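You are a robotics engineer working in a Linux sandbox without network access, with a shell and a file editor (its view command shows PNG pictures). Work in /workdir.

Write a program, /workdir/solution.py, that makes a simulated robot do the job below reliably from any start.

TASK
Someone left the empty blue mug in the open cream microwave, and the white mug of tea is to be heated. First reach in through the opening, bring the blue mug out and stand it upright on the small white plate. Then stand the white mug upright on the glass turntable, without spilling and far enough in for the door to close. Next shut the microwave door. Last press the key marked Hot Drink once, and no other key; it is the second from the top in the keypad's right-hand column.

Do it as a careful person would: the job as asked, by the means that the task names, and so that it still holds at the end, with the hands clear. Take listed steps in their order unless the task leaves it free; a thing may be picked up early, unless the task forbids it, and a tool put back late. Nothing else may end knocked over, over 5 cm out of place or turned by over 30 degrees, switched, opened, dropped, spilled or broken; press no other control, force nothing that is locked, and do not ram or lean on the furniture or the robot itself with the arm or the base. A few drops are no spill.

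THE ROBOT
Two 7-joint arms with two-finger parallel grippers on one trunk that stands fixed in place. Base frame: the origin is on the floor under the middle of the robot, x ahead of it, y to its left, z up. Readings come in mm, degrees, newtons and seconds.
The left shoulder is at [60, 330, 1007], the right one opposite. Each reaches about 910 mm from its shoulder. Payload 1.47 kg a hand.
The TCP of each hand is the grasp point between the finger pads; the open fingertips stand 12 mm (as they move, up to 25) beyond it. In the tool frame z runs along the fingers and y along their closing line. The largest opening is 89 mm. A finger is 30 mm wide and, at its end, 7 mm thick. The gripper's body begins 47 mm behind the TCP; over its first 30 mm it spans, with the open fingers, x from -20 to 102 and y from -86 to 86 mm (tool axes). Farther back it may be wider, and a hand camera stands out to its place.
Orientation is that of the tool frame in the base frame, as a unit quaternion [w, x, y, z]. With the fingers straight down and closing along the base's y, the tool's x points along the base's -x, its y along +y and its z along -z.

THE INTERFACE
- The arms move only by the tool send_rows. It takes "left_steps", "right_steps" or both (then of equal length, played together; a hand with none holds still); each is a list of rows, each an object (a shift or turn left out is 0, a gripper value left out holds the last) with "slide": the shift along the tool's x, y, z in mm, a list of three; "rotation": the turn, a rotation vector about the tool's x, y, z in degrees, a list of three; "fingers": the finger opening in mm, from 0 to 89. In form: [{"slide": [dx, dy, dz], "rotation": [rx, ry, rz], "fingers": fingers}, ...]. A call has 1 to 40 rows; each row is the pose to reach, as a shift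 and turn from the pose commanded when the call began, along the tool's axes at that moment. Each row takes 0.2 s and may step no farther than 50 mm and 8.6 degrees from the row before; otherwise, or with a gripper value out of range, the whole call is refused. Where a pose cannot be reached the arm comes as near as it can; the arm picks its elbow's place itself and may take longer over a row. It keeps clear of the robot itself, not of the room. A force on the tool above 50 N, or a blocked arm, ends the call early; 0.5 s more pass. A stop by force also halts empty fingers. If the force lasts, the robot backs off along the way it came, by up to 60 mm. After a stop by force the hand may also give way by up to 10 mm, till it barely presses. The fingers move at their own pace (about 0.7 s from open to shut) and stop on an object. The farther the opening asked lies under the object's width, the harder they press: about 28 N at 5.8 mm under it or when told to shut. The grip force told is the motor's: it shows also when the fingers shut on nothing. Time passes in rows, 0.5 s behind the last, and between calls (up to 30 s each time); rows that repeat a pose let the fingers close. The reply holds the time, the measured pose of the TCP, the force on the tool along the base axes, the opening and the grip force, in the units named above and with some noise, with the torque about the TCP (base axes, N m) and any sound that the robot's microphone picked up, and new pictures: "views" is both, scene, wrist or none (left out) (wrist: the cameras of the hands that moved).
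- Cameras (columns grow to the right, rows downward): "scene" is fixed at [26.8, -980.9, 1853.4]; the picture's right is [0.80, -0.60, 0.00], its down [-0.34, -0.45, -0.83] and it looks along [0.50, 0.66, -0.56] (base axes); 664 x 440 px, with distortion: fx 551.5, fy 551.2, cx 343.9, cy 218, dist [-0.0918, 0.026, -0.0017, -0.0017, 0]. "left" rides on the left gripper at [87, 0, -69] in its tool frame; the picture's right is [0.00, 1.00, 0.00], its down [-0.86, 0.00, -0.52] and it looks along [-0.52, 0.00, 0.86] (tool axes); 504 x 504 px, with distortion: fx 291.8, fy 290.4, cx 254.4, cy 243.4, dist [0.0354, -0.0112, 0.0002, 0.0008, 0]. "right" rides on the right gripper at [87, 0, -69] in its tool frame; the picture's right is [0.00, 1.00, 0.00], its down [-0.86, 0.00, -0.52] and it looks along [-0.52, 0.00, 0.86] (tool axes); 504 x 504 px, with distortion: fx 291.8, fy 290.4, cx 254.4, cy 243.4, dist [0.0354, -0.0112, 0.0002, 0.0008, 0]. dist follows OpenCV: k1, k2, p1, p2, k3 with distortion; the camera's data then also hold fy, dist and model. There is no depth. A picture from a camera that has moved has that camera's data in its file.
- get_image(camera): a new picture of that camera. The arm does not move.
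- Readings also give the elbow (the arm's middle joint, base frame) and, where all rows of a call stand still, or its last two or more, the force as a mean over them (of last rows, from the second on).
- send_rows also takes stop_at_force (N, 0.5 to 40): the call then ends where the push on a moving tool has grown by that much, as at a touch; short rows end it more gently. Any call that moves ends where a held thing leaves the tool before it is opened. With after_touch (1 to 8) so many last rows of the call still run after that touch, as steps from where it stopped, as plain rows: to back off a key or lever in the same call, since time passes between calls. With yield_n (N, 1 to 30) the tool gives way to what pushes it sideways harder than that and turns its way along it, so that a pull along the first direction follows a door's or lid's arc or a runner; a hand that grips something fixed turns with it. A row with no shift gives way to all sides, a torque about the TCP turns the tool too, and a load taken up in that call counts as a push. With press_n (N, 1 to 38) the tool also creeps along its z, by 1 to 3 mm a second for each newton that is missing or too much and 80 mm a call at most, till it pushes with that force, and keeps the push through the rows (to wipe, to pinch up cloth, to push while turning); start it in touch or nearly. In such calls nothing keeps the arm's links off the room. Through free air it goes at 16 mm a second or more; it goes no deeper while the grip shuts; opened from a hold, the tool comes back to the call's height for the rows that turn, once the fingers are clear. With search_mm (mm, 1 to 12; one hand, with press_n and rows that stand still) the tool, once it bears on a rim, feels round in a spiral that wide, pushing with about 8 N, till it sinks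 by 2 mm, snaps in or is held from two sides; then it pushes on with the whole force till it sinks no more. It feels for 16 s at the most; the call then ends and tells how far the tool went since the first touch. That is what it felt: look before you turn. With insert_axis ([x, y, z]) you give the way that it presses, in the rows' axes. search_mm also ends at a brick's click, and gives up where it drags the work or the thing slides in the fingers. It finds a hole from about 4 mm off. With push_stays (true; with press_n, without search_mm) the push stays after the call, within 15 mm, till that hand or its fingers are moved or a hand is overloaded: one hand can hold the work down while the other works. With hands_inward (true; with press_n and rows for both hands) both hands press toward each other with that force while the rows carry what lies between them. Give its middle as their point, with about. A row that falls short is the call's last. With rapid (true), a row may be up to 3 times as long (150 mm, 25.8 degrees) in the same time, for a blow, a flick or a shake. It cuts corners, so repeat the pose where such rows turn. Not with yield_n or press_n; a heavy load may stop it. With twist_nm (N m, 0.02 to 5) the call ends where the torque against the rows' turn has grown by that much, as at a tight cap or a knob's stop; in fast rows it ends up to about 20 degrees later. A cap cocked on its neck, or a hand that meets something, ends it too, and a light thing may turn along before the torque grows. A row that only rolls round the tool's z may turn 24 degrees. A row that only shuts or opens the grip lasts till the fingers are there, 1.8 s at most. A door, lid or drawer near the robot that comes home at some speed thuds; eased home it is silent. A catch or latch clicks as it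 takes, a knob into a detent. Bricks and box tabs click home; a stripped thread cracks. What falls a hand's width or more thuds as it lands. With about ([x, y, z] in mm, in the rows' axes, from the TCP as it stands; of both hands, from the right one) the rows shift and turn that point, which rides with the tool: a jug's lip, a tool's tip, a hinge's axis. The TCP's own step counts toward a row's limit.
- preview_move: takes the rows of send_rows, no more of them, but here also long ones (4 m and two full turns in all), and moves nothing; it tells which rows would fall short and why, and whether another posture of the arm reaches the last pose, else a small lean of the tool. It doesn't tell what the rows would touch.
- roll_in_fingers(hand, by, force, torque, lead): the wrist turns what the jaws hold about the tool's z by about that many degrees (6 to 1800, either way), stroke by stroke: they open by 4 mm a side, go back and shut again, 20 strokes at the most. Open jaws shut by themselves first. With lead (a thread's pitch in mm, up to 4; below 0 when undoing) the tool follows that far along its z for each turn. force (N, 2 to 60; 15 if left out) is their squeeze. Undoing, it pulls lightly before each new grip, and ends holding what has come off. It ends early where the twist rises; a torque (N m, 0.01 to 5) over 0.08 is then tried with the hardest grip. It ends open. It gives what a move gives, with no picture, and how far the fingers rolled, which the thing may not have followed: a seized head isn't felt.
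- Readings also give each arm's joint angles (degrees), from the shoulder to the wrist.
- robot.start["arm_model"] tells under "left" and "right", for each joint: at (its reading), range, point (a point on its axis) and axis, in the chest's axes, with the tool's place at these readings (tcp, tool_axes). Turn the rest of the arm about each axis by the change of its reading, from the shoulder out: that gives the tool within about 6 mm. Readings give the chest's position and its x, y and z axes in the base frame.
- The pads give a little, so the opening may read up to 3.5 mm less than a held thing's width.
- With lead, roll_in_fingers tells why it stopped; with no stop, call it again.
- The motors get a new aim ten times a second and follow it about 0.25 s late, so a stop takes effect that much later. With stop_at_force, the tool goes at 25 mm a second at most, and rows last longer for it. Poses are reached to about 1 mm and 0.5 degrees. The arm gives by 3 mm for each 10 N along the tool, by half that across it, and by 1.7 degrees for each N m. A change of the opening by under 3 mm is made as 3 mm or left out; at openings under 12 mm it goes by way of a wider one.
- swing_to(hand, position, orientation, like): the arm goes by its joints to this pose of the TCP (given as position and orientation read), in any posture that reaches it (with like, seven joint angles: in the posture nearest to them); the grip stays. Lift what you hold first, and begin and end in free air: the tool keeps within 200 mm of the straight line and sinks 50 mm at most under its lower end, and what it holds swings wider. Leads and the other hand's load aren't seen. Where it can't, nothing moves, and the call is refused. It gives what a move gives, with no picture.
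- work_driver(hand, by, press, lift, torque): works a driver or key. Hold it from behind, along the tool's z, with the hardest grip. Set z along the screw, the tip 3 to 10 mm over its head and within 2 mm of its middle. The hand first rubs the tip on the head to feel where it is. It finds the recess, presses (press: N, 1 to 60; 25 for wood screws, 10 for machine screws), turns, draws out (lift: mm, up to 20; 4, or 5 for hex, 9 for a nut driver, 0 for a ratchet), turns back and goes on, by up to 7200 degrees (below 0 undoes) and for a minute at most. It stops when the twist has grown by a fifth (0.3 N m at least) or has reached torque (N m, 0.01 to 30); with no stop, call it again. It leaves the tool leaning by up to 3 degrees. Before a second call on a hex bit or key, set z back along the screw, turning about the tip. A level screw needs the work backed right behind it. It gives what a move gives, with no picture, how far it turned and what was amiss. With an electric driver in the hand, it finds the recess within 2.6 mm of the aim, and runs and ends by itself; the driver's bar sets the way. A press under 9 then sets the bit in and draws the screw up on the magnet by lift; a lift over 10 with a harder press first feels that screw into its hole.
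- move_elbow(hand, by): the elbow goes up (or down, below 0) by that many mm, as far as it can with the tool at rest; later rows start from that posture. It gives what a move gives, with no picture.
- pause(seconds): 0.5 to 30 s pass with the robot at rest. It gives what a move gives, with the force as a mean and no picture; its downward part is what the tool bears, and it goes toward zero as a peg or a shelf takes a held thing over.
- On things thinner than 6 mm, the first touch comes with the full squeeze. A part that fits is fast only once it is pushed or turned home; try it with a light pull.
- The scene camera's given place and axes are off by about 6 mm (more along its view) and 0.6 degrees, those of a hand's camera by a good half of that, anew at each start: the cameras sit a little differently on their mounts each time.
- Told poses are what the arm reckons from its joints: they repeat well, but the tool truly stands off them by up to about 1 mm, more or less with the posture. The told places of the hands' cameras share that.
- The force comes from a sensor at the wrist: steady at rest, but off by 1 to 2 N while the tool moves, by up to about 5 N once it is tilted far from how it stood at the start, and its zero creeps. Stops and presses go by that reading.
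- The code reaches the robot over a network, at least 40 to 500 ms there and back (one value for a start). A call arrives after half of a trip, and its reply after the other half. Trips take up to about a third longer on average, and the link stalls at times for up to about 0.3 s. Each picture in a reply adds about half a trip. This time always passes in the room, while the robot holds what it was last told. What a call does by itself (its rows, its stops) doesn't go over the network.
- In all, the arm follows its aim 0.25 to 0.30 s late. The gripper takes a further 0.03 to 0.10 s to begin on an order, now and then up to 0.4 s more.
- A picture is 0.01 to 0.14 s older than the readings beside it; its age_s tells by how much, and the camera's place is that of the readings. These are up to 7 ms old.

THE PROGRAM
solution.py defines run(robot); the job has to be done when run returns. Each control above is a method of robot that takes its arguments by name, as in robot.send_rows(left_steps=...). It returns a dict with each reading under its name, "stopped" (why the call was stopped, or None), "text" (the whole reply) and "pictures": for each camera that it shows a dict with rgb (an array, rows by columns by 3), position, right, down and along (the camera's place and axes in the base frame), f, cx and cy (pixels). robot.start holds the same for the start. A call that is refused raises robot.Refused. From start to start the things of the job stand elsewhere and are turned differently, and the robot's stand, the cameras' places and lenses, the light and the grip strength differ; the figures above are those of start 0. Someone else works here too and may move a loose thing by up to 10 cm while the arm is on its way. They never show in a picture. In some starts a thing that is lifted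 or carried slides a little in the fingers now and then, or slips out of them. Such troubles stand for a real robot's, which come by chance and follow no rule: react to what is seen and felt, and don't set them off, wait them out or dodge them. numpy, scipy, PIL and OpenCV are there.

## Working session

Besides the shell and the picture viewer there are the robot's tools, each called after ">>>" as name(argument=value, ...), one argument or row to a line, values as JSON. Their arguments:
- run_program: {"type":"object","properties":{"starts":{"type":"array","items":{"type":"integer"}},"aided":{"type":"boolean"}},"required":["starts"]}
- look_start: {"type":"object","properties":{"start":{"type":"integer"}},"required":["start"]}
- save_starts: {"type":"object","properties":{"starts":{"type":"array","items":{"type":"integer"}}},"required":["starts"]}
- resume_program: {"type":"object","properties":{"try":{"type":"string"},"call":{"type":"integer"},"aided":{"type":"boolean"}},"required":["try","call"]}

Start 0 reads:
time: 0.0
left_position: [339.5, 194.5, 1203.5]
left_orientation: [-0.001, 0.0, 1.0, 0.0]
left_contact_force: [0.0, 0.0, 0.0]
left_moment: [0.0, 0.0, 0.0]
left_gripper_width: 88.8
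left_grasp_force: 0.1
left_joint angles: [67.6, -30.2, -25.5, 101.4, -13.0, 105.9, -138.4]
left_elbow: [40.0, 437.0, 1283.9]
right_position: [312.9, -66.8, 1265.1]
right_orientation: [0.0, 0.0, 1.0, 0.0]
right_contact_force: [0.0, 0.0, 0.0]
right_moment: [0.0, 0.0, 0.0]
right_gripper_width: 88.8
right_grasp_force: 0.0
right_joint angles: [35.4, -9.2, 8.8, 75.6, 1.5, 113.5, -135.3]
right_elbow: [59.0, -321.1, 1305.0]
chest position: [0.1, 0.1, 1006.9]
chest axes: [[1.0, 0.0, 0.0], [0.0, 1.0, 0.0], [0.0, 0.0, 1.0]]
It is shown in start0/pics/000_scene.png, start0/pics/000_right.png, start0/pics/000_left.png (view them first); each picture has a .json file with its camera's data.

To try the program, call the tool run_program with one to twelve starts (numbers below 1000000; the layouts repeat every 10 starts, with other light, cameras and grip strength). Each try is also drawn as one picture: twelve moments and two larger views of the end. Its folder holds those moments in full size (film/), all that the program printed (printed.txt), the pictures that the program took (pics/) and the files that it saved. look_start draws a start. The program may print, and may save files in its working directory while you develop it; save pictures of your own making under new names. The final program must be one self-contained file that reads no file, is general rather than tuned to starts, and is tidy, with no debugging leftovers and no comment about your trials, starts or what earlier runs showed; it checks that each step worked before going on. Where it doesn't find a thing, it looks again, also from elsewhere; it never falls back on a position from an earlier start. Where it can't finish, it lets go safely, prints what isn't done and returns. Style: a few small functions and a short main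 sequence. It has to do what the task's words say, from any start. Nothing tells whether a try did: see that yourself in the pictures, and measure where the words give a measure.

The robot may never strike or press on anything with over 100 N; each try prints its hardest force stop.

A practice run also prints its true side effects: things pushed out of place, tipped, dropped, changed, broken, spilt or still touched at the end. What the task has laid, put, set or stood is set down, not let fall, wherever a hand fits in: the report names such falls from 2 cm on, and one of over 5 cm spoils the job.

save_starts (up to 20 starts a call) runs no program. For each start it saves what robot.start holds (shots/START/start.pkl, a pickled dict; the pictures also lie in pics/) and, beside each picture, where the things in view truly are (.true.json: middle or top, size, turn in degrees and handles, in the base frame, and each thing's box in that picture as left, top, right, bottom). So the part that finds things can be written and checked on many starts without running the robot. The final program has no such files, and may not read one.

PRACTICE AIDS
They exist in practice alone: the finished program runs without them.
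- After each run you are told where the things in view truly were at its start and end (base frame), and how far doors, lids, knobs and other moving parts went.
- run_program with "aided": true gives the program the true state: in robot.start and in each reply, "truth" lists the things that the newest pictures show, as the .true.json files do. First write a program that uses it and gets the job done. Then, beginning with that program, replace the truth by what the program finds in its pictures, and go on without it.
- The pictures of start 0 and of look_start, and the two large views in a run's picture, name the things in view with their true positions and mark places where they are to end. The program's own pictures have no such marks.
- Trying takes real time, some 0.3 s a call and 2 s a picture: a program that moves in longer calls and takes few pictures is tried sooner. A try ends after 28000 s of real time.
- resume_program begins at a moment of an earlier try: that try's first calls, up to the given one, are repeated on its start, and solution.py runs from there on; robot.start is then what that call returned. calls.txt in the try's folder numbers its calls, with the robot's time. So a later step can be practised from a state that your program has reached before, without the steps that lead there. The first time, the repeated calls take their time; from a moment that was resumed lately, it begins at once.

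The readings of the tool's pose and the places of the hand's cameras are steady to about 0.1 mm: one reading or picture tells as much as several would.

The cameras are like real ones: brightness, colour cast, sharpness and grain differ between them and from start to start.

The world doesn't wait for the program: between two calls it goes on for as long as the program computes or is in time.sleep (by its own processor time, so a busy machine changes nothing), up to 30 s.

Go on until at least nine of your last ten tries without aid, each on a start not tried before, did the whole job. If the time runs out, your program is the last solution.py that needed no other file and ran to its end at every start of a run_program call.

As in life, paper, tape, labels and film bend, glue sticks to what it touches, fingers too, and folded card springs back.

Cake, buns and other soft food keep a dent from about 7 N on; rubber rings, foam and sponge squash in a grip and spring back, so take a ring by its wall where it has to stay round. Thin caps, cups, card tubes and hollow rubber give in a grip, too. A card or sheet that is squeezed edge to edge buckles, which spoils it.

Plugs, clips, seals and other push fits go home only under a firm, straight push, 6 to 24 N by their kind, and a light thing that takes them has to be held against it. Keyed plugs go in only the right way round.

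```bash
cd /workdir; ls -laR . | head -50; cat start0/pics/*.json; nproc; python3 -c "import cv2, numpy, scipy; print(cv2.__version__, numpy.__version__, scipy.__version__)"
```

```text
.:
total 16
drwxr-xr-x  4 agent agent 4096 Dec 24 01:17 .
drwxr-xr-x 22 root  root  4096 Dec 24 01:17 ..
drwxr-xr-x  2 agent agent 4096 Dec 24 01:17 pics
drwxr-xr-x  3 agent agent 4096 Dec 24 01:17 start0

./pics:
total 8
drwxr-xr-x 2 agent agent 4096 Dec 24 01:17 .
drwxr-xr-x 4 agent agent 4096 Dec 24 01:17 ..

./start0:
total 12
drwxr-xr-x 3 agent agent 4096 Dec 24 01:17 .
drwxr-xr-x 4 agent agent 4096 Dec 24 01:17 ..
drwxr-xr-x 2 agent agent 4096 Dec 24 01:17 pics

./start0/pics:
total 1020
drwxr-xr-x 2 agent agent   4096 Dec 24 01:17 .
drwxr-xr-x 3 agent agent   4096 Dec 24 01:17 ..
-rw-r--r-- 1 agent agent    268 Jan  1  1970 000_left.json
-rw-r--r-- 1 agent agent 288849 Jan  1  1970 000_left.png
-rw-r--r-- 1 agent agent    269 Jan  1  1970 000_right.json
-rw-r--r-- 1 agent agent 341376 Jan  1  1970 000_right.png
-rw-r--r-- 1 agent agent    272 Jan  1  1970 000_scene.json
-rw-r--r-- 1 agent agent 385322 Jan  1  1970 000_scene.png
{"position": [252.1, 193.6, 1273.2], "right": [0.0006, 1.0, 0.0004], "down": [0.8563, -0.0006, 0.5163], "along": [0.5163, 0.0, -0.8563], "f": 291.8, "cx": 254.4, "cy": 243.4, "fy": 290.4, "dist": [0.0354, -0.0112, 0.0002, 0.0008, 0], "model": "radial", "age_s": 0.039}{"position": [227.4, -67.2, 1334.6], "right": [-0.0002, 1.0, -0.0], "down": [0.8558, 0.0002, 0.5172], "along": [0.5172, 0.0001, -0.8558], "f": 291.8, "cx": 254.4, "cy": 243.4, "fy": 290.4, "dist": [0.0354, -0.0112, 0.0002, 0.0008, 0], "model": "radial", "age_s": 0.025}{"position": [26.8, -980.9, 1853.4], "right": [0.7981, -0.6026, 0.0], "down": [-0.3388, -0.4487, -0.827], "along": [0.4983, 0.66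, -0.5622], "f": 551.5, "cx": 343.9, "cy": 218.0, "fy": 551.2, "dist": [-0.0918, 0.026, -0.0017, -0.0017, 0], "model": "radial", "age_s": 0.072}2
4.12.0 2.3.5 1.16.1
```

View /workdir/start0/pics/000_scene.png

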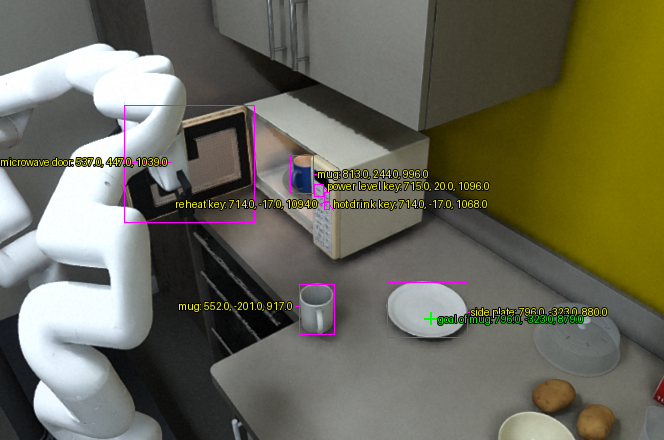

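View /workdir/start0/pics/000_right.png

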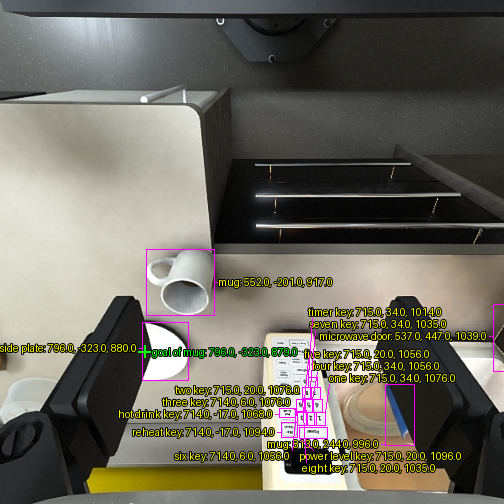

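View /workdir/start0/pics/000_left.png

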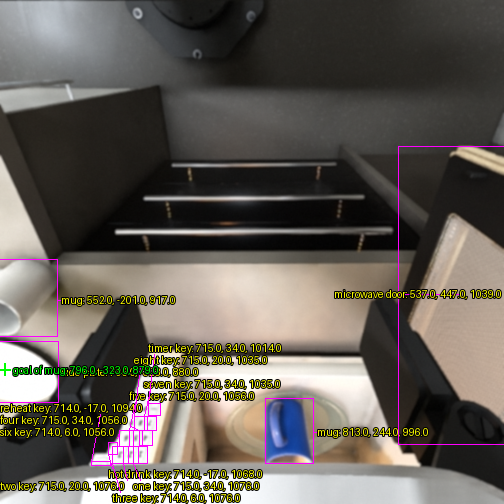

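>>> save_starts(
  starts=[0,1,2,3,4,5,6,7,8,9,10,11,12,13,14,15,16,17,18,19],
)

```text
shots/0: start.pkl, pics/000_scene.true.json, pics/000_right.true.json, pics/000_left.true.json
shots/1: start.pkl, pics/000_scene.true.json, pics/000_right.true.json, pics/000_left.true.json
shots/2: start.pkl, pics/000_scene.true.json, pics/000_right.true.json, pics/000_left.true.json
shots/3: start.pkl, pics/000_scene.true.json, pics/000_right.true.json, pics/000_left.true.json
shots/4: start.pkl, pics/000_scene.true.json, pics/000_right.true.json, pics/000_left.true.json
shots/5: start.pkl, pics/000_scene.true.json, pics/000_right.true.json, pics/000_left.true.json
shots/6: start.pkl, pics/000_scene.true.json, pics/000_right.true.json, pics/000_left.true.json
shots/7: start.pkl, pics/000_scene.true.json, pics/000_right.true.json, pics/000_left.true.json
shots/8: start.pkl, pics/000_scene.true.json, pics/000_right.true.json, pics/000_left.true.json
shots/9: start.pkl, pics/000_scene.true.json, pics/000_right.true.json, pics/000_left.true.json
shots/10: start.pkl, pics/000_scene.true.json, pics/000_right.true.json, pics/000_left.true.json
shots/11: start.pkl, pics/000_scene.true.json, pics/000_right.true.json, pics/000_left.true.json
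shots/12: start.pkl, pics/000_scene.true.json, pics/000_right.true.json, pics/000_left.true.json
shots/13: start.pkl, pics/000_scene.true.json, pics/000_right.true.json, pics/000_left.true.json
shots/14: start.pkl, pics/000_scene.true.json, pics/000_right.true.json, pics/000_left.true.json
shots/15: start.pkl, pics/000_scene.true.json, pics/000_right.true.json, pics/000_left.true.json
shots/16: start.pkl, pics/000_scene.true.json, pics/000_right.true.json, pics/000_left.true.json
shots/17: start.pkl, pics/000_scene.true.json, pics/000_right.true.json, pics/000_left.true.json
shots/18: start.pkl, pics/000_scene.true.json, pics/000_right.true.json, pics/000_left.true.json
shots/19: start.pkl, pics/000_scene.true.json, pics/000_right.true.json, pics/000_left.true.json
```

```bash
cd /workdir; cat shots/0/pics/000_scene.true.json; echo; cat shots/0/pics/000_right.true.json; echo; python3 -c "
import pickle, numpy as np
s=pickle.load(open('shots/0/start.pkl','rb'))
for k,v in s.items():
    if k=='pictures':
        for c,p in v.items(): print(c,{a:(b if a!='rgb' else b.shape) for a,b in p.items()})
    else: print(k,v)
"
```

```text
{"time_s": 0.0, "things": [{"name": "mug", "centre": [813.0, 244.0, 996.0], "size": [116.0, 78.0, 95.0], "yaw": -160.0, "tilt": 0, "foot_top_z": [948.0, 1043.0], "handles": [[763.0, 226.0, 1004.0]], "box": [290, 155, 313, 193]}, {"name": "side plate", "centre": [796.0, -323.0, 880.0], "size": [200.0, 197.0, 20.0], "yaw": -83.0, "tilt": 0, "foot_top_z": [870.0, 890.0], "box": [387, 282, 467, 337]}, {"name": "mug", "centre": [552.0, -201.0, 917.0], "size": [116.0, 78.0, 95.0], "yaw": -118.0, "tilt": 0, "foot_top_z": [870.0, 965.0], "handles": [[527.0, -248.0, 925.0]], "box": [299, 284, 334, 334]}, {"name": "microwave door", "centre": [537.0, 447.0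, 1039.0], "handles": [[362.0, 466.0, 1034.0]], "moves": "turns", "axis": [0.0, 0.0, -1.0], "pivot": [734.0, 451.0, 1040.0], "now": 90.0, "shut_open": [0.0, 100.0], "box": [124, 105, 254, 222]}, {"name": "hot drink key", "centre": [714.0, -17.0, 1068.0], "handles": [[713.0, -17.0, 1068.0]], "moves": "slides", "axis": [1.0, -0.01, 0.0], "now": -0.0, "shut_open": [0.0, 1.0], "box": [324, 201, 329, 209]}, {"name": "power level key", "centre": [715.0, 20.0, 1096.0], "handles": [[714.0, 20.0, 1096.0]], "moves": "slides", "axis": [1.0, -0.01, 0.0], "now": -0.0, "shut_open": [0.0, 1.0], "box": [314, 184, 323, 196]}, {"name": "one key", "centre": [715.0, 34.0, 1076.0], "handles": [[714.0, 34.0, 1076.0]], "moves": "slides", "axis": [1.0, -0.01, 0.0], "now": -0.0, "shut_open": [0.0, 1.0]}, {"name": "two key", "centre": [715.0, 20.0, 1076.0], "handles": [[714.0, 20.0, 1076.0]], "moves": "slides", "axis": [1.0, -0.01, 0.0], "now": -0.0, "shut_open": [0.0, 1.0]}, {"name": "four key", "centre": [715.0, 34.0, 1056.0], "handles": [[714.0, 34.0, 1056.0]], "moves": "slides", "axis": [1.0, -0.01, 0.0], "now": -0.0, "shut_open": [0.0, 1.0]}, {"name": "three key", "centre": [714.0, 6.0, 1076.0], "handles": [[714.0, 6.0, 1076.0]], "moves": "slides", "axis": [1.0, -0.01, 0.0], "now": -0.0, "shut_open": [0.0, 1.0]}, {"name": "reheat key", "centre": [714.0, -17.0, 1094.0], "handles": [[713.0, -17.0, 1094.0]], "moves": "slides", "axis": [1.0, -0.01, 0.0], "now": -0.0, "shut_open": [0.0, 1.0], "box": [324, 192, 329, 202]}, {"name": "five key", "centre": [715.0, 20.0, 1056.0], "handles": [[714.0, 20.0, 1056.0]], "moves": "slides", "axis": [1.0, -0.01, 0.0], "now": -0.0, "shut_open": [0.0, 1.0]}, {"name": "seven key", "centre": [715.0, 34.0, 1035.0], "handles": [[714.0, 34.0, 1035.0]], "moves": "slides",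 "axis": [1.0, -0.01, 0.0], "now": -0.0, "shut_open": [0.0, 1.0]}, {"name": "six key", "centre": [714.0, 6.0, 1056.0], "handles": [[714.0, 6.0, 1056.0]], "moves": "slides", "axis": [1.0, -0.01, 0.0], "now": -0.0, "shut_open": [0.0, 1.0]}, {"name": "eight key", "centre": [715.0, 20.0, 1035.0], "handles": [[714.0, 20.0, 1035.0]], "moves": "slides", "axis": [1.0, -0.01, 0.0], "now": -0.0, "shut_open": [0.0, 1.0]}, {"name": "timer key", "centre": [715.0, 34.0, 1014.0], "handles": [[714.0, 34.0, 1014.0]], "moves": "slides", "axis": [1.0, -0.01, 0.0], "now": -0.0, "shut_open": [0.0, 1.0]}]}
{"time_s": 0.0, "things": [{"name": "mug", "centre": [813.0, 244.0, 996.0], "size": [116.0, 78.0, 95.0], "yaw": -160.0, "tilt": 0, "foot_top_z": [948.0, 1043.0], "handles": [[763.0, 226.0, 1004.0]], "box": [385, 384, 414, 445]}, {"name": "side plate", "centre": [796.0, -323.0, 880.0], "size": [200.0, 197.0, 20.0], "yaw": -83.0, "tilt": 0, "foot_top_z": [870.0, 890.0], "box": [142, 322, 188, 380]}, {"name": "mug", "centre": [552.0, -201.0, 917.0], "size": [116.0, 78.0, 95.0], "yaw": -118.0, "tilt": 0, "foot_top_z": [870.0, 965.0], "handles": [[527.0, -248.0, 925.0]], "box": [146, 249, 214, 315]}, {"name": "microwave door", "centre": [537.0, 447.0, 1039.0], "handles": [[362.0, 466.0, 1034.0]], "moves": "turns", "axis": [0.0, 0.0, -1.0], "pivot": [734.0, 451.0, 1040.0], "now": 90.0, "shut_open": [0.0, 100.0], "box": [493, 304, 519, 371]}, {"name": "hot drink key", "centre": [714.0, -17.0, 1068.0], "handles": [[713.0, -17.0, 1068.0]], "moves": "slides", "axis": [1.0, -0.01, 0.0], "now": -0.0, "shut_open": [0.0, 1.0], "box": [279, 408, 295, 417]}, {"name": "power level key", "centre": [715.0, 20.0, 1096.0], "handles": [[714.0, 20.0, 1096.0]], "moves": "slides", "axis": [1.0, -0.01, 0.0], "now":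 -0.0, "shut_open": [0.0, 1.0], "box": [299, 427, 327, 438]}, {"name": "one key", "centre": [715.0, 34.0, 1076.0], "handles": [[714.0, 34.0, 1076.0]], "moves": "slides", "axis": [1.0, -0.01, 0.0], "now": -0.0, "shut_open": [0.0, 1.0], "box": [314, 412, 325, 425]}, {"name": "two key", "centre": [715.0, 20.0, 1076.0], "handles": [[714.0, 20.0, 1076.0]], "moves": "slides", "axis": [1.0, -0.01, 0.0], "now": -0.0, "shut_open": [0.0, 1.0], "box": [306, 412, 316, 425]}, {"name": "four key", "centre": [715.0, 34.0, 1056.0], "handles": [[714.0, 34.0, 1056.0]], "moves": "slides", "axis": [1.0, -0.01, 0.0], "now": -0.0, "shut_open": [0.0, 1.0], "box": [312, 399, 322, 412]}, {"name": "three key", "centre": [714.0, 6.0, 1076.0], "handles": [[714.0, 6.0, 1076.0]], "moves": "slides", "axis": [1.0, -0.01, 0.0], "now": -0.0, "shut_open": [0.0, 1.0], "box": [297, 412, 307, 425]}, {"name": "reheat key", "centre": [714.0, -17.0, 1094.0], "handles": [[713.0, -17.0, 1094.0]], "moves": "slides", "axis": [1.0, -0.01, 0.0], "now": -0.0, "shut_open": [0.0, 1.0], "box": [281, 422, 297, 437]}, {"name": "five key", "centre": [715.0, 20.0, 1056.0], "handles": [[714.0, 20.0, 1056.0]], "moves": "slides", "axis": [1.0, -0.01, 0.0], "now": -0.0, "shut_open": [0.0, 1.0], "box": [304, 399, 313, 412]}, {"name": "seven key", "centre": [715.0, 34.0, 1035.0], "handles": [[714.0, 34.0, 1035.0]], "moves": "slides", "axis": [1.0, -0.01, 0.0], "now": -0.0, "shut_open": [0.0, 1.0], "box": [310, 387, 320, 399]}, {"name": "six key", "centre": [714.0, 6.0, 1056.0], "handles": [[714.0, 6.0, 1056.0]], "moves": "slides", "axis": [1.0, -0.01, 0.0], "now": -0.0, "shut_open": [0.0, 1.0], "box": [296, 399, 305, 411]}, {"name": "eight key", "centre": [715.0, 20.0, 1035.0], "handles": [[714.0, 20.0, 1035.0]], "moves": "slides",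 "axis": [1.0, -0.01, 0.0], "now": -0.0, "shut_open": [0.0, 1.0], "box": [302, 387, 311, 398]}, {"name": "timer key", "centre": [715.0, 34.0, 1014.0], "handles": [[714.0, 34.0, 1014.0]], "moves": "slides", "axis": [1.0, -0.01, 0.0], "now": -0.0, "shut_open": [0.0, 1.0], "box": [308, 377, 317, 387]}]}
stopped None
text time: 0.0
left_position: [339.5, 194.5, 1203.5]
left_orientation: [-0.001, 0.0, 1.0, 0.0]
left_contact_force: [0.0, 0.0, 0.0]
left_moment: [0.0, 0.0, 0.0]
left_gripper_width: 88.8
left_grasp_force: 0.1
left_joint angles: [67.6, -30.2, -25.5, 101.4, -13.0, 105.9, -138.4]
left_elbow: [40.0, 437.0, 1283.9]
right_position: [312.9, -66.8, 1265.1]
right_orientation: [0.0, 0.0, 1.0, 0.0]
right_contact_force: [0.0, 0.0, 0.0]
right_moment: [0.0, 0.0, 0.0]
right_gripper_width: 88.8
right_grasp_force: 0.0
right_joint angles: [35.4, -9.2, 8.8, 75.6, 1.5, 113.5, -135.3]
right_elbow: [59.0, -321.1, 1305.0]
chest position: [0.1, 0.1, 1006.9]
chest axes: [[1.0, 0.0, 0.0], [0.0, 1.0, 0.0], [0.0, 0.0, 1.0]]
time 0.0
left_position [339.5, 194.5, 1203.5]
left_orientation [-0.001, 0.0, 1.0, 0.0]
left_contact_force [0.0, 0.0, 0.0]
left_moment [0.0, 0.0, 0.0]
left_gripper_width 88.8
left_grasp_force 0.1
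left_joint angles [67.6, -30.2, -25.5, 101.4, -13.0, 105.9, -138.4]
left_elbow [40.0, 437.0, 1283.9]
right_position [312.9, -66.8, 1265.1]
right_orientation [0.0, 0.0, 1.0, 0.0]
right_contact_force [0.0, 0.0, 0.0]
right_moment [0.0, 0.0, 0.0]
right_gripper_width 88.8
right_grasp_force 0.0
right_joint angles [35.4, -9.2, 8.8, 75.6, 1.5, 113.5, -135.3]
right_elbow [59.0, -321.1, 1305.0]
chest position [0.1, 0.1, 1006.9]
chest axes [[1.0, 0.0, 0.0], [0.0, 1.0, 0.0], [0.0, 0.0, 1.0]]
scene {'position': array([  26.8, -980.9, 1853.4]), 'right': array([ 0.7981, -0.6026,  0.    ]), 'down': array([-0.3388, -0.4487, -0.827 ]), 'along': array([ 0.4983,  0.66  , -0.5622]), 'f': 551.5, 'cx': 343.9, 'cy': 218.0, 'fy': 551.2, 'dist': array([-0.0918,  0.026 , -0.0017, -0.0017,  0.    ]), 'model': 'radial', 'age_s': 0.072, 'rgb': (440, 664, 3)}
right {'position': array([ 227.4,  -67.2, 1334.6]), 'right': array([-2.e-04,  1.e+00, -0.e+00]), 'down': array([8.558e-01, 2.000e-04, 5.172e-01]), 'along': array([ 5.172e-01,  1.000e-04, -8.558e-01]), 'f': 291.8, 'cx': 254.4, 'cy': 243.4, 'fy': 290.4, 'dist': array([ 0.0354, -0.0112,  0.0002,  0.0008,  0.    ]), 'model': 'radial', 'age_s': 0.025, 'rgb': (504, 504, 3)}
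left {'position': array([ 252.1,  193.6, 1273.2]), 'right': array([6.e-04, 1.e+00, 4.e-04]), 'down': array([ 8.563e-01, -6.000e-04,  5.163e-01]), 'along': array([ 0.5163,  0.    , -0.8563]), 'f': 291.8, 'cx': 254.4, 'cy': 243.4, 'fy': 290.4, 'dist': array([ 0.0354, -0.0112,  0.0002,  0.0008,  0.    ]), 'model': 'radial', 'age_s': 0.039, 'rgb': (504, 504, 3)}
arm_model {'left': {'at': [67.64, -30.2, -25.52, 101.44, -13.0, 105.93, -138.42], 'range': [[-175.0, 175.0], [-116.0, 118.0], [-175.0, 175.0], [-3.0, 181.0], [-175.0, 175.0], [-95.0, 178.0], [-175.0, 175.0]], 'point': [[60.0, 330.0, 0.0], [60.0, 330.0, 0.0], [3.9, 466.3, 253.2], [40.4, 437.0, 277.1], [282.9, 245.1, 443.4], [282.9, 245.1, 443.4], [339.6, 194.7, 346.3]], 'axis': [[0.0, 0.0, -1.0], [0.9248, 0.3804, 0.0], [0.1914, -0.4652, -0.8643], [0.693, 0.6876, -0.2167], [-0.7193, 0.6386, -0.2735], [0.664, 0.7477, -0.0003], [0.001, -0.0005, 1.0]], 'slides': [False, False, False, False, False, False, False], 'tcp': [339.5, 194.7, 196.5], 'tool_axes': [[-1.0, 0.0005, 0.001], [0.0005, 1.0, 0.0005], [-0.001, 0.0005, -1.0]]}, 'right': {'at': [35.41, -9.2, 8.77, 75.63, 1.54, 113.46, -135.32], 'range': [[-175.0, 175.0], [-116.0, 118.0], [-175.0, 175.0], [-3.0, 181.0], [-175.0, 175.0], [-95.0, 178.0], [-175.0, 175.0]], 'point': [[60.0, -330.0, 0.0], [60.0, -330.0, 0.0], [21.8, -357.1, 289.2], [58.9, -320.9, 297.5], [259.0, -120.2, 504.9], [259.0, -120.2, 504.9], [313.0, -66.8, 407.9]], 'axis': [[0.0, 0.0, 1.0], [-0.5794, 0.815, 0.0], [-0.1303, -0.0926, 0.9871], [-0.6954, 0.7183, -0.0244], [0.6523, 0.645, 0.398], [-0.7032, 0.711, 0.0002], [-0.0002, 0.0, -1.0]], 'slides': [False, False, False, False, False, False, False], 'tcp': [312.9, -66.8, 258.1], 'tool_axes': [[-1.0, -0.0001, 0.0002], [-0.0001, 1.0, 0.0], [-0.0002, 0.0, -1.0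]]}}
```

```bash
cd /workdir; mkdir -p viz; python3 -c "
import cv2, numpy as np
for part,rng in enumerate([range(0,6),range(6,12)]):
    ims=[cv2.imread(f'shots/{i}/pics/000_scene.png') for i in rng]
    for i,im in zip(rng,ims): cv2.putText(im,str(i),(10,30),0,1,(0,0,255),2)
    cv2.imwrite(f'viz/scenes{part}.png',np.vstack([np.hstack(ims[j:j+2]) for j in (0,2,4)]))
"
```

```text
(no output)
```

View /workdir/viz/scenes0.png

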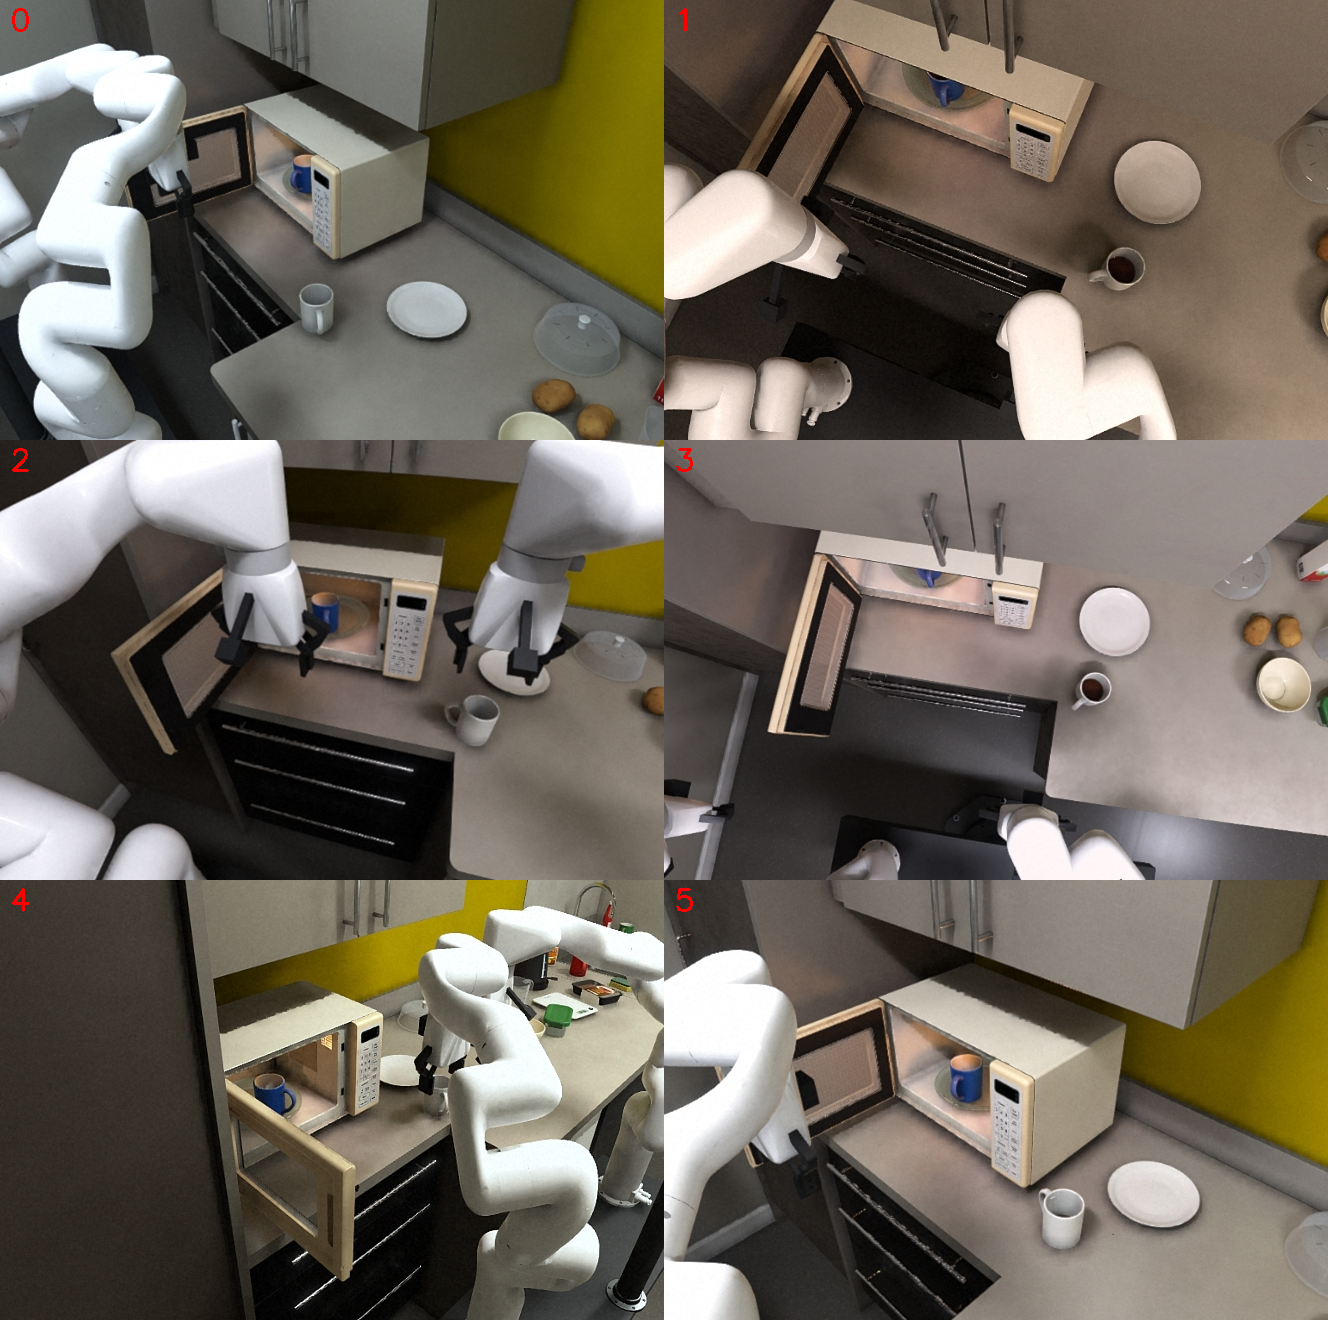

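View /workdir/viz/scenes1.png

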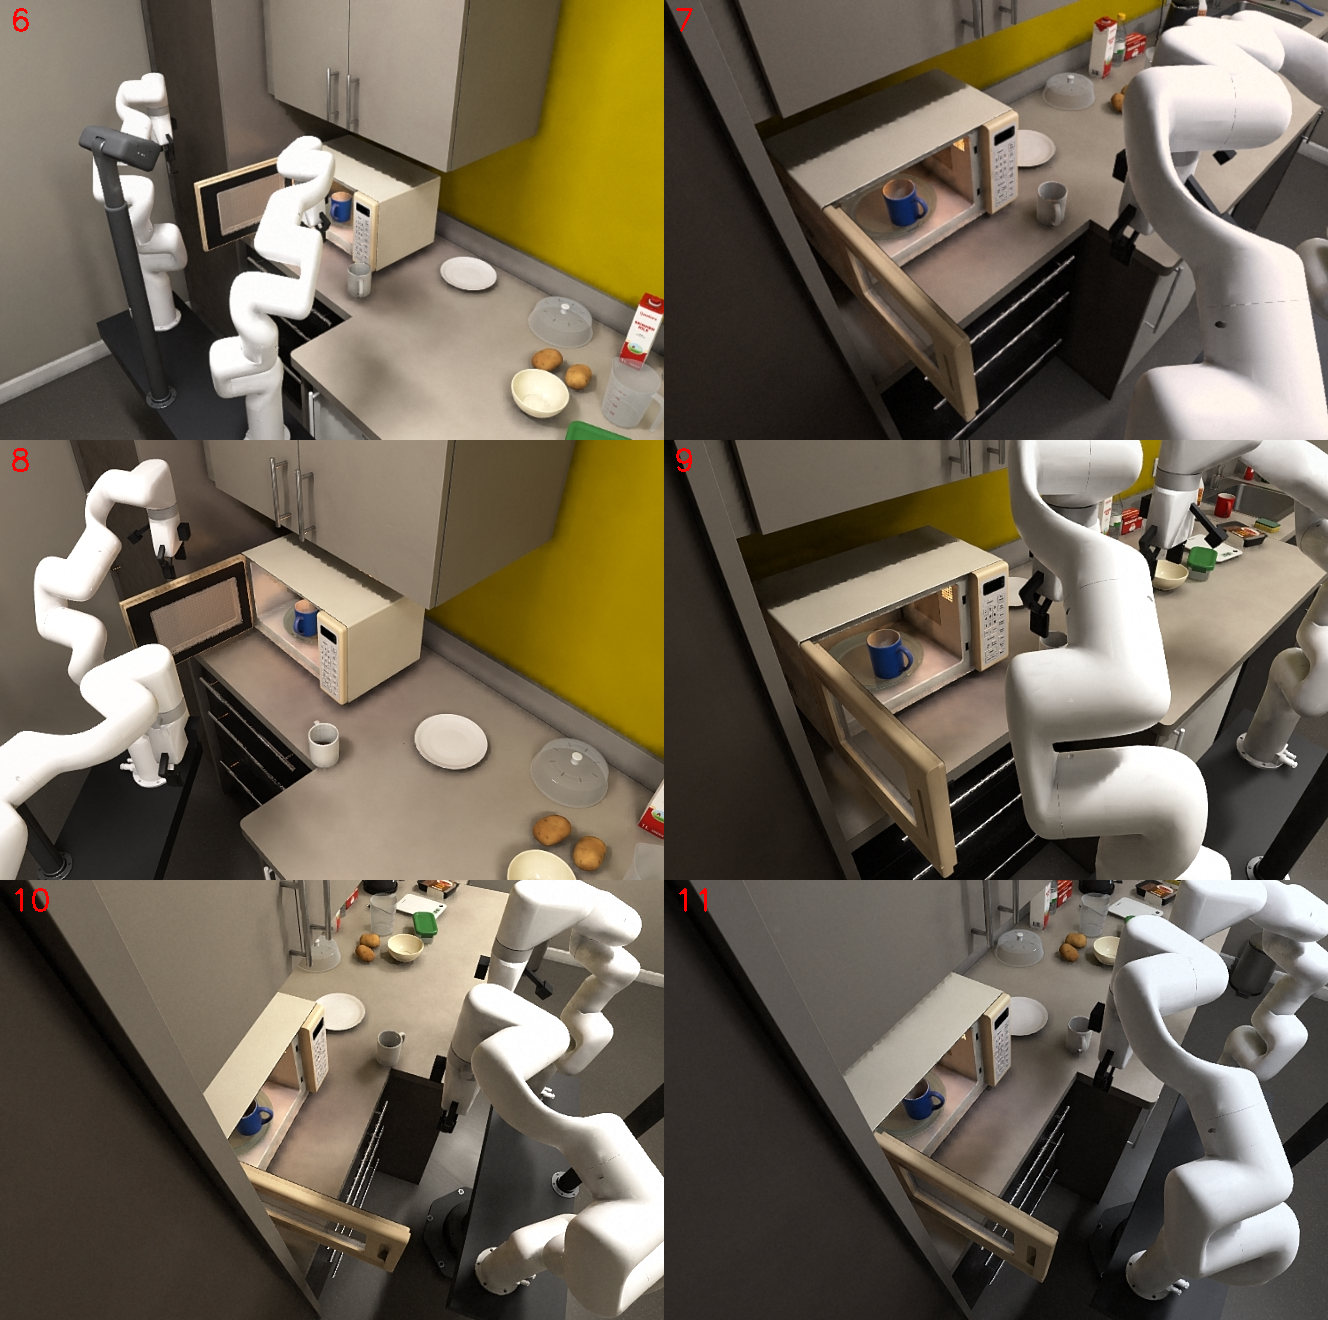

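```bash
cd /workdir; cat > tab.py <<'E'
import json,pickle,numpy as np,sys,glob
def truth(i):
    T={}
    for c in ('scene','left','right'):
        for t in json.load(open(f'shots/{i}/pics/000_{c}.true.json'))['things']:
            n=t['name']
            if n=='mug': n='blue' if t['centre'][1]>60 and t['centre'][0]>680 else 'white'
            T[n]=t
    return T
if __name__=='__main__':
  for i in range(20):
    T=truth(i); s=pickle.load(open(f'shots/{i}/start.pkl','rb'))
    g=lambda n,k: T[n][k] if n in T else None
    print(i,'blue',g('blue','centre'),g('blue','yaw'),'white',g('white','centre'),g('white','yaw'),'plate',g('side plate','centre'),'piv',g('microwave door','pivot'),g('microwave door','now'),'key',g('hot drink key','centre'),g('hot drink key','axis'))
  for i in range(20):
    s=pickle.load(open(f'shots/{i}/start.pkl','rb'))
    print(i,s['left_position'],s['left_orientation'],s['right_position'],s['right_orientation'],s['chest position'],s['pictures']['left']['f'],s['pictures']['left']['rgb'].shape, s['pictures']['scene']['rgb'].shape)
  print(set(n for i in range(20) for n in truth(i)))
  print(set((n,tuple(t['size'])) for i in range(20) for n,t in truth(i).items() if 'size' in t))
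E
python3 tab.py
```

```text
0 blue [813.0, 244.0, 996.0] -160.0 white [552.0, -201.0, 917.0] -118.0 plate [796.0, -323.0, 880.0] piv [734.0, 451.0, 1040.0] 90.0 key [714.0, -17.0, 1068.0] [1.0, -0.01, 0.0]
1 blue [763.0, 294.0, 996.0] -160.0 white [523.0, -188.0, 917.0] 126.0 plate [763.0, -216.0, 880.0] piv [684.0, 501.0, 1040.0] 90.0 key [664.0, 33.0, 1068.0] [1.0, -0.01, 0.0]
2 blue [763.0, 294.0, 996.0] -160.0 white [552.0, -119.0, 917.0] 81.0 plate [801.0, -256.0, 880.0] piv [684.0, 501.0, 1040.0] 90.0 key [664.0, 33.0, 1068.0] [1.0, -0.01, 0.0]
3 blue [863.0, 294.0, 996.0] -160.0 white [610.0, -171.0, 917.0] 142.0 plate [830.0, -226.0, 880.0] piv [784.0, 501.0, 1040.0] 90.0 key [764.0, 33.0, 1068.0] [1.0, -0.01, 0.0]
4 blue [763.0, 294.0, 996.0] -160.0 white [543.0, -115.0, 917.0] 148.0 plate [756.0, -203.0, 880.0] piv [684.0, 501.0, 1040.0] 90.0 key [664.0, 33.0, 1068.0] [1.0, -0.01, 0.0]
5 blue [863.0, 194.0, 996.0] -160.0 white [746.0, -202.0, 917.0] 77.0 plate [961.0, -299.0, 880.0] piv [784.0, 401.0, 1040.0] 90.0 key [764.0, -67.0, 1068.0] [1.0, -0.01, 0.0]
6 blue [763.0, 194.0, 996.0] -160.0 white [580.0, -130.0, 917.0] -127.0 plate [943.0, -307.0, 880.0] piv [684.0, 401.0, 1040.0] 90.0 key [664.0, -67.0, 1068.0] [1.0, -0.01, 0.0]
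7 blue [863.0, 194.0, 996.0] -160.0 white [656.0, -118.0, 917.0] 146.0 plate [931.0, -291.0, 880.0] piv [784.0, 401.0, 1040.0] 90.0 key [764.0, -67.0, 1068.0] [1.0, -0.01, 0.0]
8 blue None None white [565.0, 324.0, 917.0] 113.0 plate [915.0, 371.0, 880.0] piv [271.0, 838.0, 1040.0] 90.0 key [588.0, 493.0, 1068.0] [0.72, 0.7, 0.0]
9 blue [763.0, 294.0, 996.0] -160.0 white [574.0, -90.0, 917.0] -97.0 plate [935.0, -266.0, 880.0] piv [684.0, 501.0, 1040.0] 90.0 key [664.0, 33.0, 1068.0] [1.0, -0.01, 0.0]
10 blue [813.0, 244.0, 996.0] -160.0 white [552.0, -201.0, 917.0] -118.0 plate [796.0, -323.0, 880.0] piv [734.0, 451.0, 1040.0] 90.0 key [714.0, -17.0, 1068.0] [1.0, -0.01, 0.0]
11 blue [763.0, 294.0, 996.0] -160.0 white [523.0, -188.0, 917.0] 126.0 plate [763.0, -216.0, 880.0] piv [684.0, 501.0, 1040.0] 90.0 key [664.0, 33.0, 1068.0] [1.0, -0.01, 0.0]
12 blue [763.0, 294.0, 996.0] -160.0 white [552.0, -119.0, 917.0] 81.0 plate [801.0, -256.0, 880.0] piv [684.0, 501.0, 1040.0] 90.0 key [664.0, 33.0, 1068.0] [1.0, -0.01, 0.0]
13 blue [863.0, 294.0, 996.0] -160.0 white [610.0, -171.0, 917.0] 142.0 plate [830.0, -226.0, 880.0] piv [784.0, 501.0, 1040.0] 90.0 key [764.0, 33.0, 1068.0] [1.0, -0.01, 0.0]
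14 blue [763.0, 294.0, 996.0] -160.0 white [543.0, -115.0, 917.0] 148.0 plate [756.0, -203.0, 880.0] piv [684.0, 501.0, 1040.0] 90.0 key [664.0, 33.0, 1068.0] [1.0, -0.01, 0.0]
15 blue [863.0, 194.0, 996.0] -160.0 white [746.0, -202.0, 917.0] 77.0 plate [961.0, -299.0, 880.0] piv [784.0, 401.0, 1040.0] 90.0 key [764.0, -67.0, 1068.0] [1.0, -0.01, 0.0]
16 blue [763.0, 194.0, 996.0] -160.0 white [580.0, -130.0, 917.0] -127.0 plate [943.0, -307.0, 880.0] piv [684.0, 401.0, 1040.0] 90.0 key [664.0, -67.0, 1068.0] [1.0, -0.01, 0.0]
17 blue [863.0, 194.0, 996.0] -160.0 white [656.0, -118.0, 917.0] 146.0 plate [931.0, -291.0, 880.0] piv [784.0, 401.0, 1040.0] 90.0 key [764.0, -67.0, 1068.0] [1.0, -0.01, 0.0]
18 blue None None white [565.0, 324.0, 917.0] 113.0 plate [915.0, 371.0, 880.0] piv [270.0, 838.0, 1040.0] 90.0 key [587.0, 493.0, 1068.0] [0.72, 0.7, 0.0]
19 blue [763.0, 294.0, 996.0] -160.0 white [574.0, -90.0, 917.0] -97.0 plate [935.0, -266.0, 880.0] piv [684.0, 501.0, 1040.0] 90.0 key [664.0, 33.0, 1068.0] [1.0, -0.01, 0.0]
0 [339.5, 194.5, 1203.5] [-0.001, 0.0, 1.0, 0.0] [312.9, -66.8, 1265.1] [0.0, 0.0, 1.0, 0.0] [0.1, 0.1, 1006.9] 291.8 (504, 504, 3) (440, 664, 3)
1 [305.1, 245.4, 1286.3] [-0.001, -0.001, 1.0, 0.002] [309.8, -82.9, 1258.1] [0.004, -0.001, 1.0, -0.002] [0.1, 0.2, 1007.0] 291.8 (504, 504, 3) (440, 664, 3)
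2 [321.2, 223.9, 1204.7] [0.0, 0.0, 1.0, 0.0] [381.8, -87.1, 1210.2] [0.0, 0.0, 1.0, 0.0] [-0.1, -0.2, 1007.0] 291.8 (504, 504, 3) (440, 664, 3)
3 [231.6, 568.2, 1248.2] [0.0, 0.0, 1.0, 0.0] [318.5, -36.2, 1227.5] [0.001, 0.0, 1.0, 0.001] [-0.1, 0.2, 1006.8] 291.8 (504, 504, 3) (440, 664, 3)
4 [333.1, 206.3, 1208.1] [0.0, 0.0, 1.0, 0.0] [389.2, -41.1, 1200.0] [0.0, 0.0, 1.0, 0.0] [0.1, 0.1, 1007.0] 291.8 (504, 504, 3) (440, 664, 3)
5 [260.4, 544.7, 1277.9] [0.0, 0.0, 1.0, 0.0] [307.5, -90.0, 1265.6] [-0.001, 0.0, 1.0, -0.001] [0.2, 0.0, 1007.1] 291.8 (504, 504, 3) (440, 664, 3)
6 [254.1, 550.6, 1252.5] [-0.001, 0.0, 1.0, -0.001] [362.1, -149.7, 1216.3] [0.0, 0.0, 1.0, 0.0] [0.1, 0.0, 1007.1] 291.8 (504, 504, 3) (440, 664, 3)
7 [277.6, 160.4, 1305.5] [-0.001, 0.001, 1.0, -0.001] [376.4, -107.4, 1220.7] [0.0, 0.0, 1.0, 0.0] [0.0, -0.1, 1007.0] 291.8 (504, 504, 3) (440, 664, 3)
8 [152.4, 609.2, 1277.9] [0.0, -0.001, 1.0, 0.0] [318.9, 30.6, 1177.9] [-0.001, 0.0, 1.0, -0.001] [0.2, 0.0, 1006.9] 291.8 (504, 504, 3) (440, 664, 3)
9 [310.6, 238.6, 1291.0] [0.001, 0.0, 1.0, -0.001] [315.5, -57.8, 1276.3] [0.0, 0.002, 1.0, 0.0] [0.2, 0.0, 1007.0] 291.8 (504, 504, 3) (440, 664, 3)
10 [336.2, 199.7, 1235.4] [0.0, 0.001, 1.0, -0.001] [311.7, -73.4, 1271.0] [-0.001, 0.001, 1.0, 0.001] [-0.1, -0.1, 1007.0] 291.8 (504, 504, 3) (440, 664, 3)
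11 [337.1, 200.7, 1281.9] [0.0, 0.0, 1.0, -0.001] [314.6, -59.6, 1251.5] [0.0, -0.001, 1.0, 0.0] [0.1, 0.1, 1006.9] 291.8 (504, 504, 3) (440, 664, 3)
12 [224.9, 573.1, 1248.2] [0.0, 0.0, 1.0, 0.0] [386.1, -64.6, 1178.3] [0.0, 0.0, 1.0, 0.0] [0.2, -0.1, 1007.0] 291.8 (504, 504, 3) (440, 664, 3)
13 [331.4, 208.7, 1219.7] [0.0, 0.001, 1.0, 0.0] [312.5, -70.0, 1234.2] [0.0, 0.0, 1.0, 0.0] [-0.0, 0.0, 1007.0] 291.8 (504, 504, 3) (440, 664, 3)
14 [290.7, 262.5, 1209.7] [0.0, 0.0, 1.0, 0.0] [387.3, -54.9, 1241.6] [0.001, 0.0, 1.0, 0.001] [-0.0, 0.1, 1007.0] 291.8 (504, 504, 3) (440, 664, 3)
15 [260.5, 544.9, 1294.1] [0.0, 0.0, 1.0, 0.0] [365.2, -141.2, 1206.8] [0.001, 0.001, 1.0, 0.001] [-0.0, -0.0, 1007.1] 291.8 (504, 504, 3) (440, 664, 3)
16 [342.6, 190.6, 1202.6] [0.002, -0.001, 1.0, 0.0] [382.2, -84.9, 1214.9] [0.0, 0.0, 1.0, 0.0] [-0.0, -0.3, 1007.1] 291.8 (504, 504, 3) (440, 664, 3)
17 [344.4, 186.0, 1248.1] [0.0, 0.0, 1.0, 0.0] [302.2, -106.5, 1257.6] [0.0, 0.001, 1.0, 0.0] [-0.2, 0.0, 1007.2] 291.8 (504, 504, 3) (440, 664, 3)
18 [339.9, 449.1, 1214.2] [0.0, -0.001, 1.0, 0.0] [320.0, 10.6, 1220.3] [0.001, 0.0, 1.0, -0.001] [-0.1, -0.1, 1006.9] 291.8 (504, 504, 3) (440, 664, 3)
19 [308.4, 241.9, 1257.7] [-0.001, 0.0, 1.0, -0.001] [319.5, -28.3, 1178.4] [-0.001, 0.001, 1.0, 0.0] [0.0, -0.1, 1007.0] 291.8 (504, 504, 3) (440, 664, 3)
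{'soup key', 'four key', 'five key', 'seven key', 'eight key', 'one key', 'nine key', 'two key', 'side plate', 'power level key', 'reheat key', 'microwave turntable', 'microwave door', 'six key', 'baked potato key', 'blue', 'three key', 'timer key', 'white', 'hot drink key'}
{('microwave turntable', (200.0, 200.0)), ('white', (116.0, 78.0, 95.0)), ('side plate', (200.0, 197.0, 20.0)), ('blue', (116.0, 78.0, 95.0))}
```

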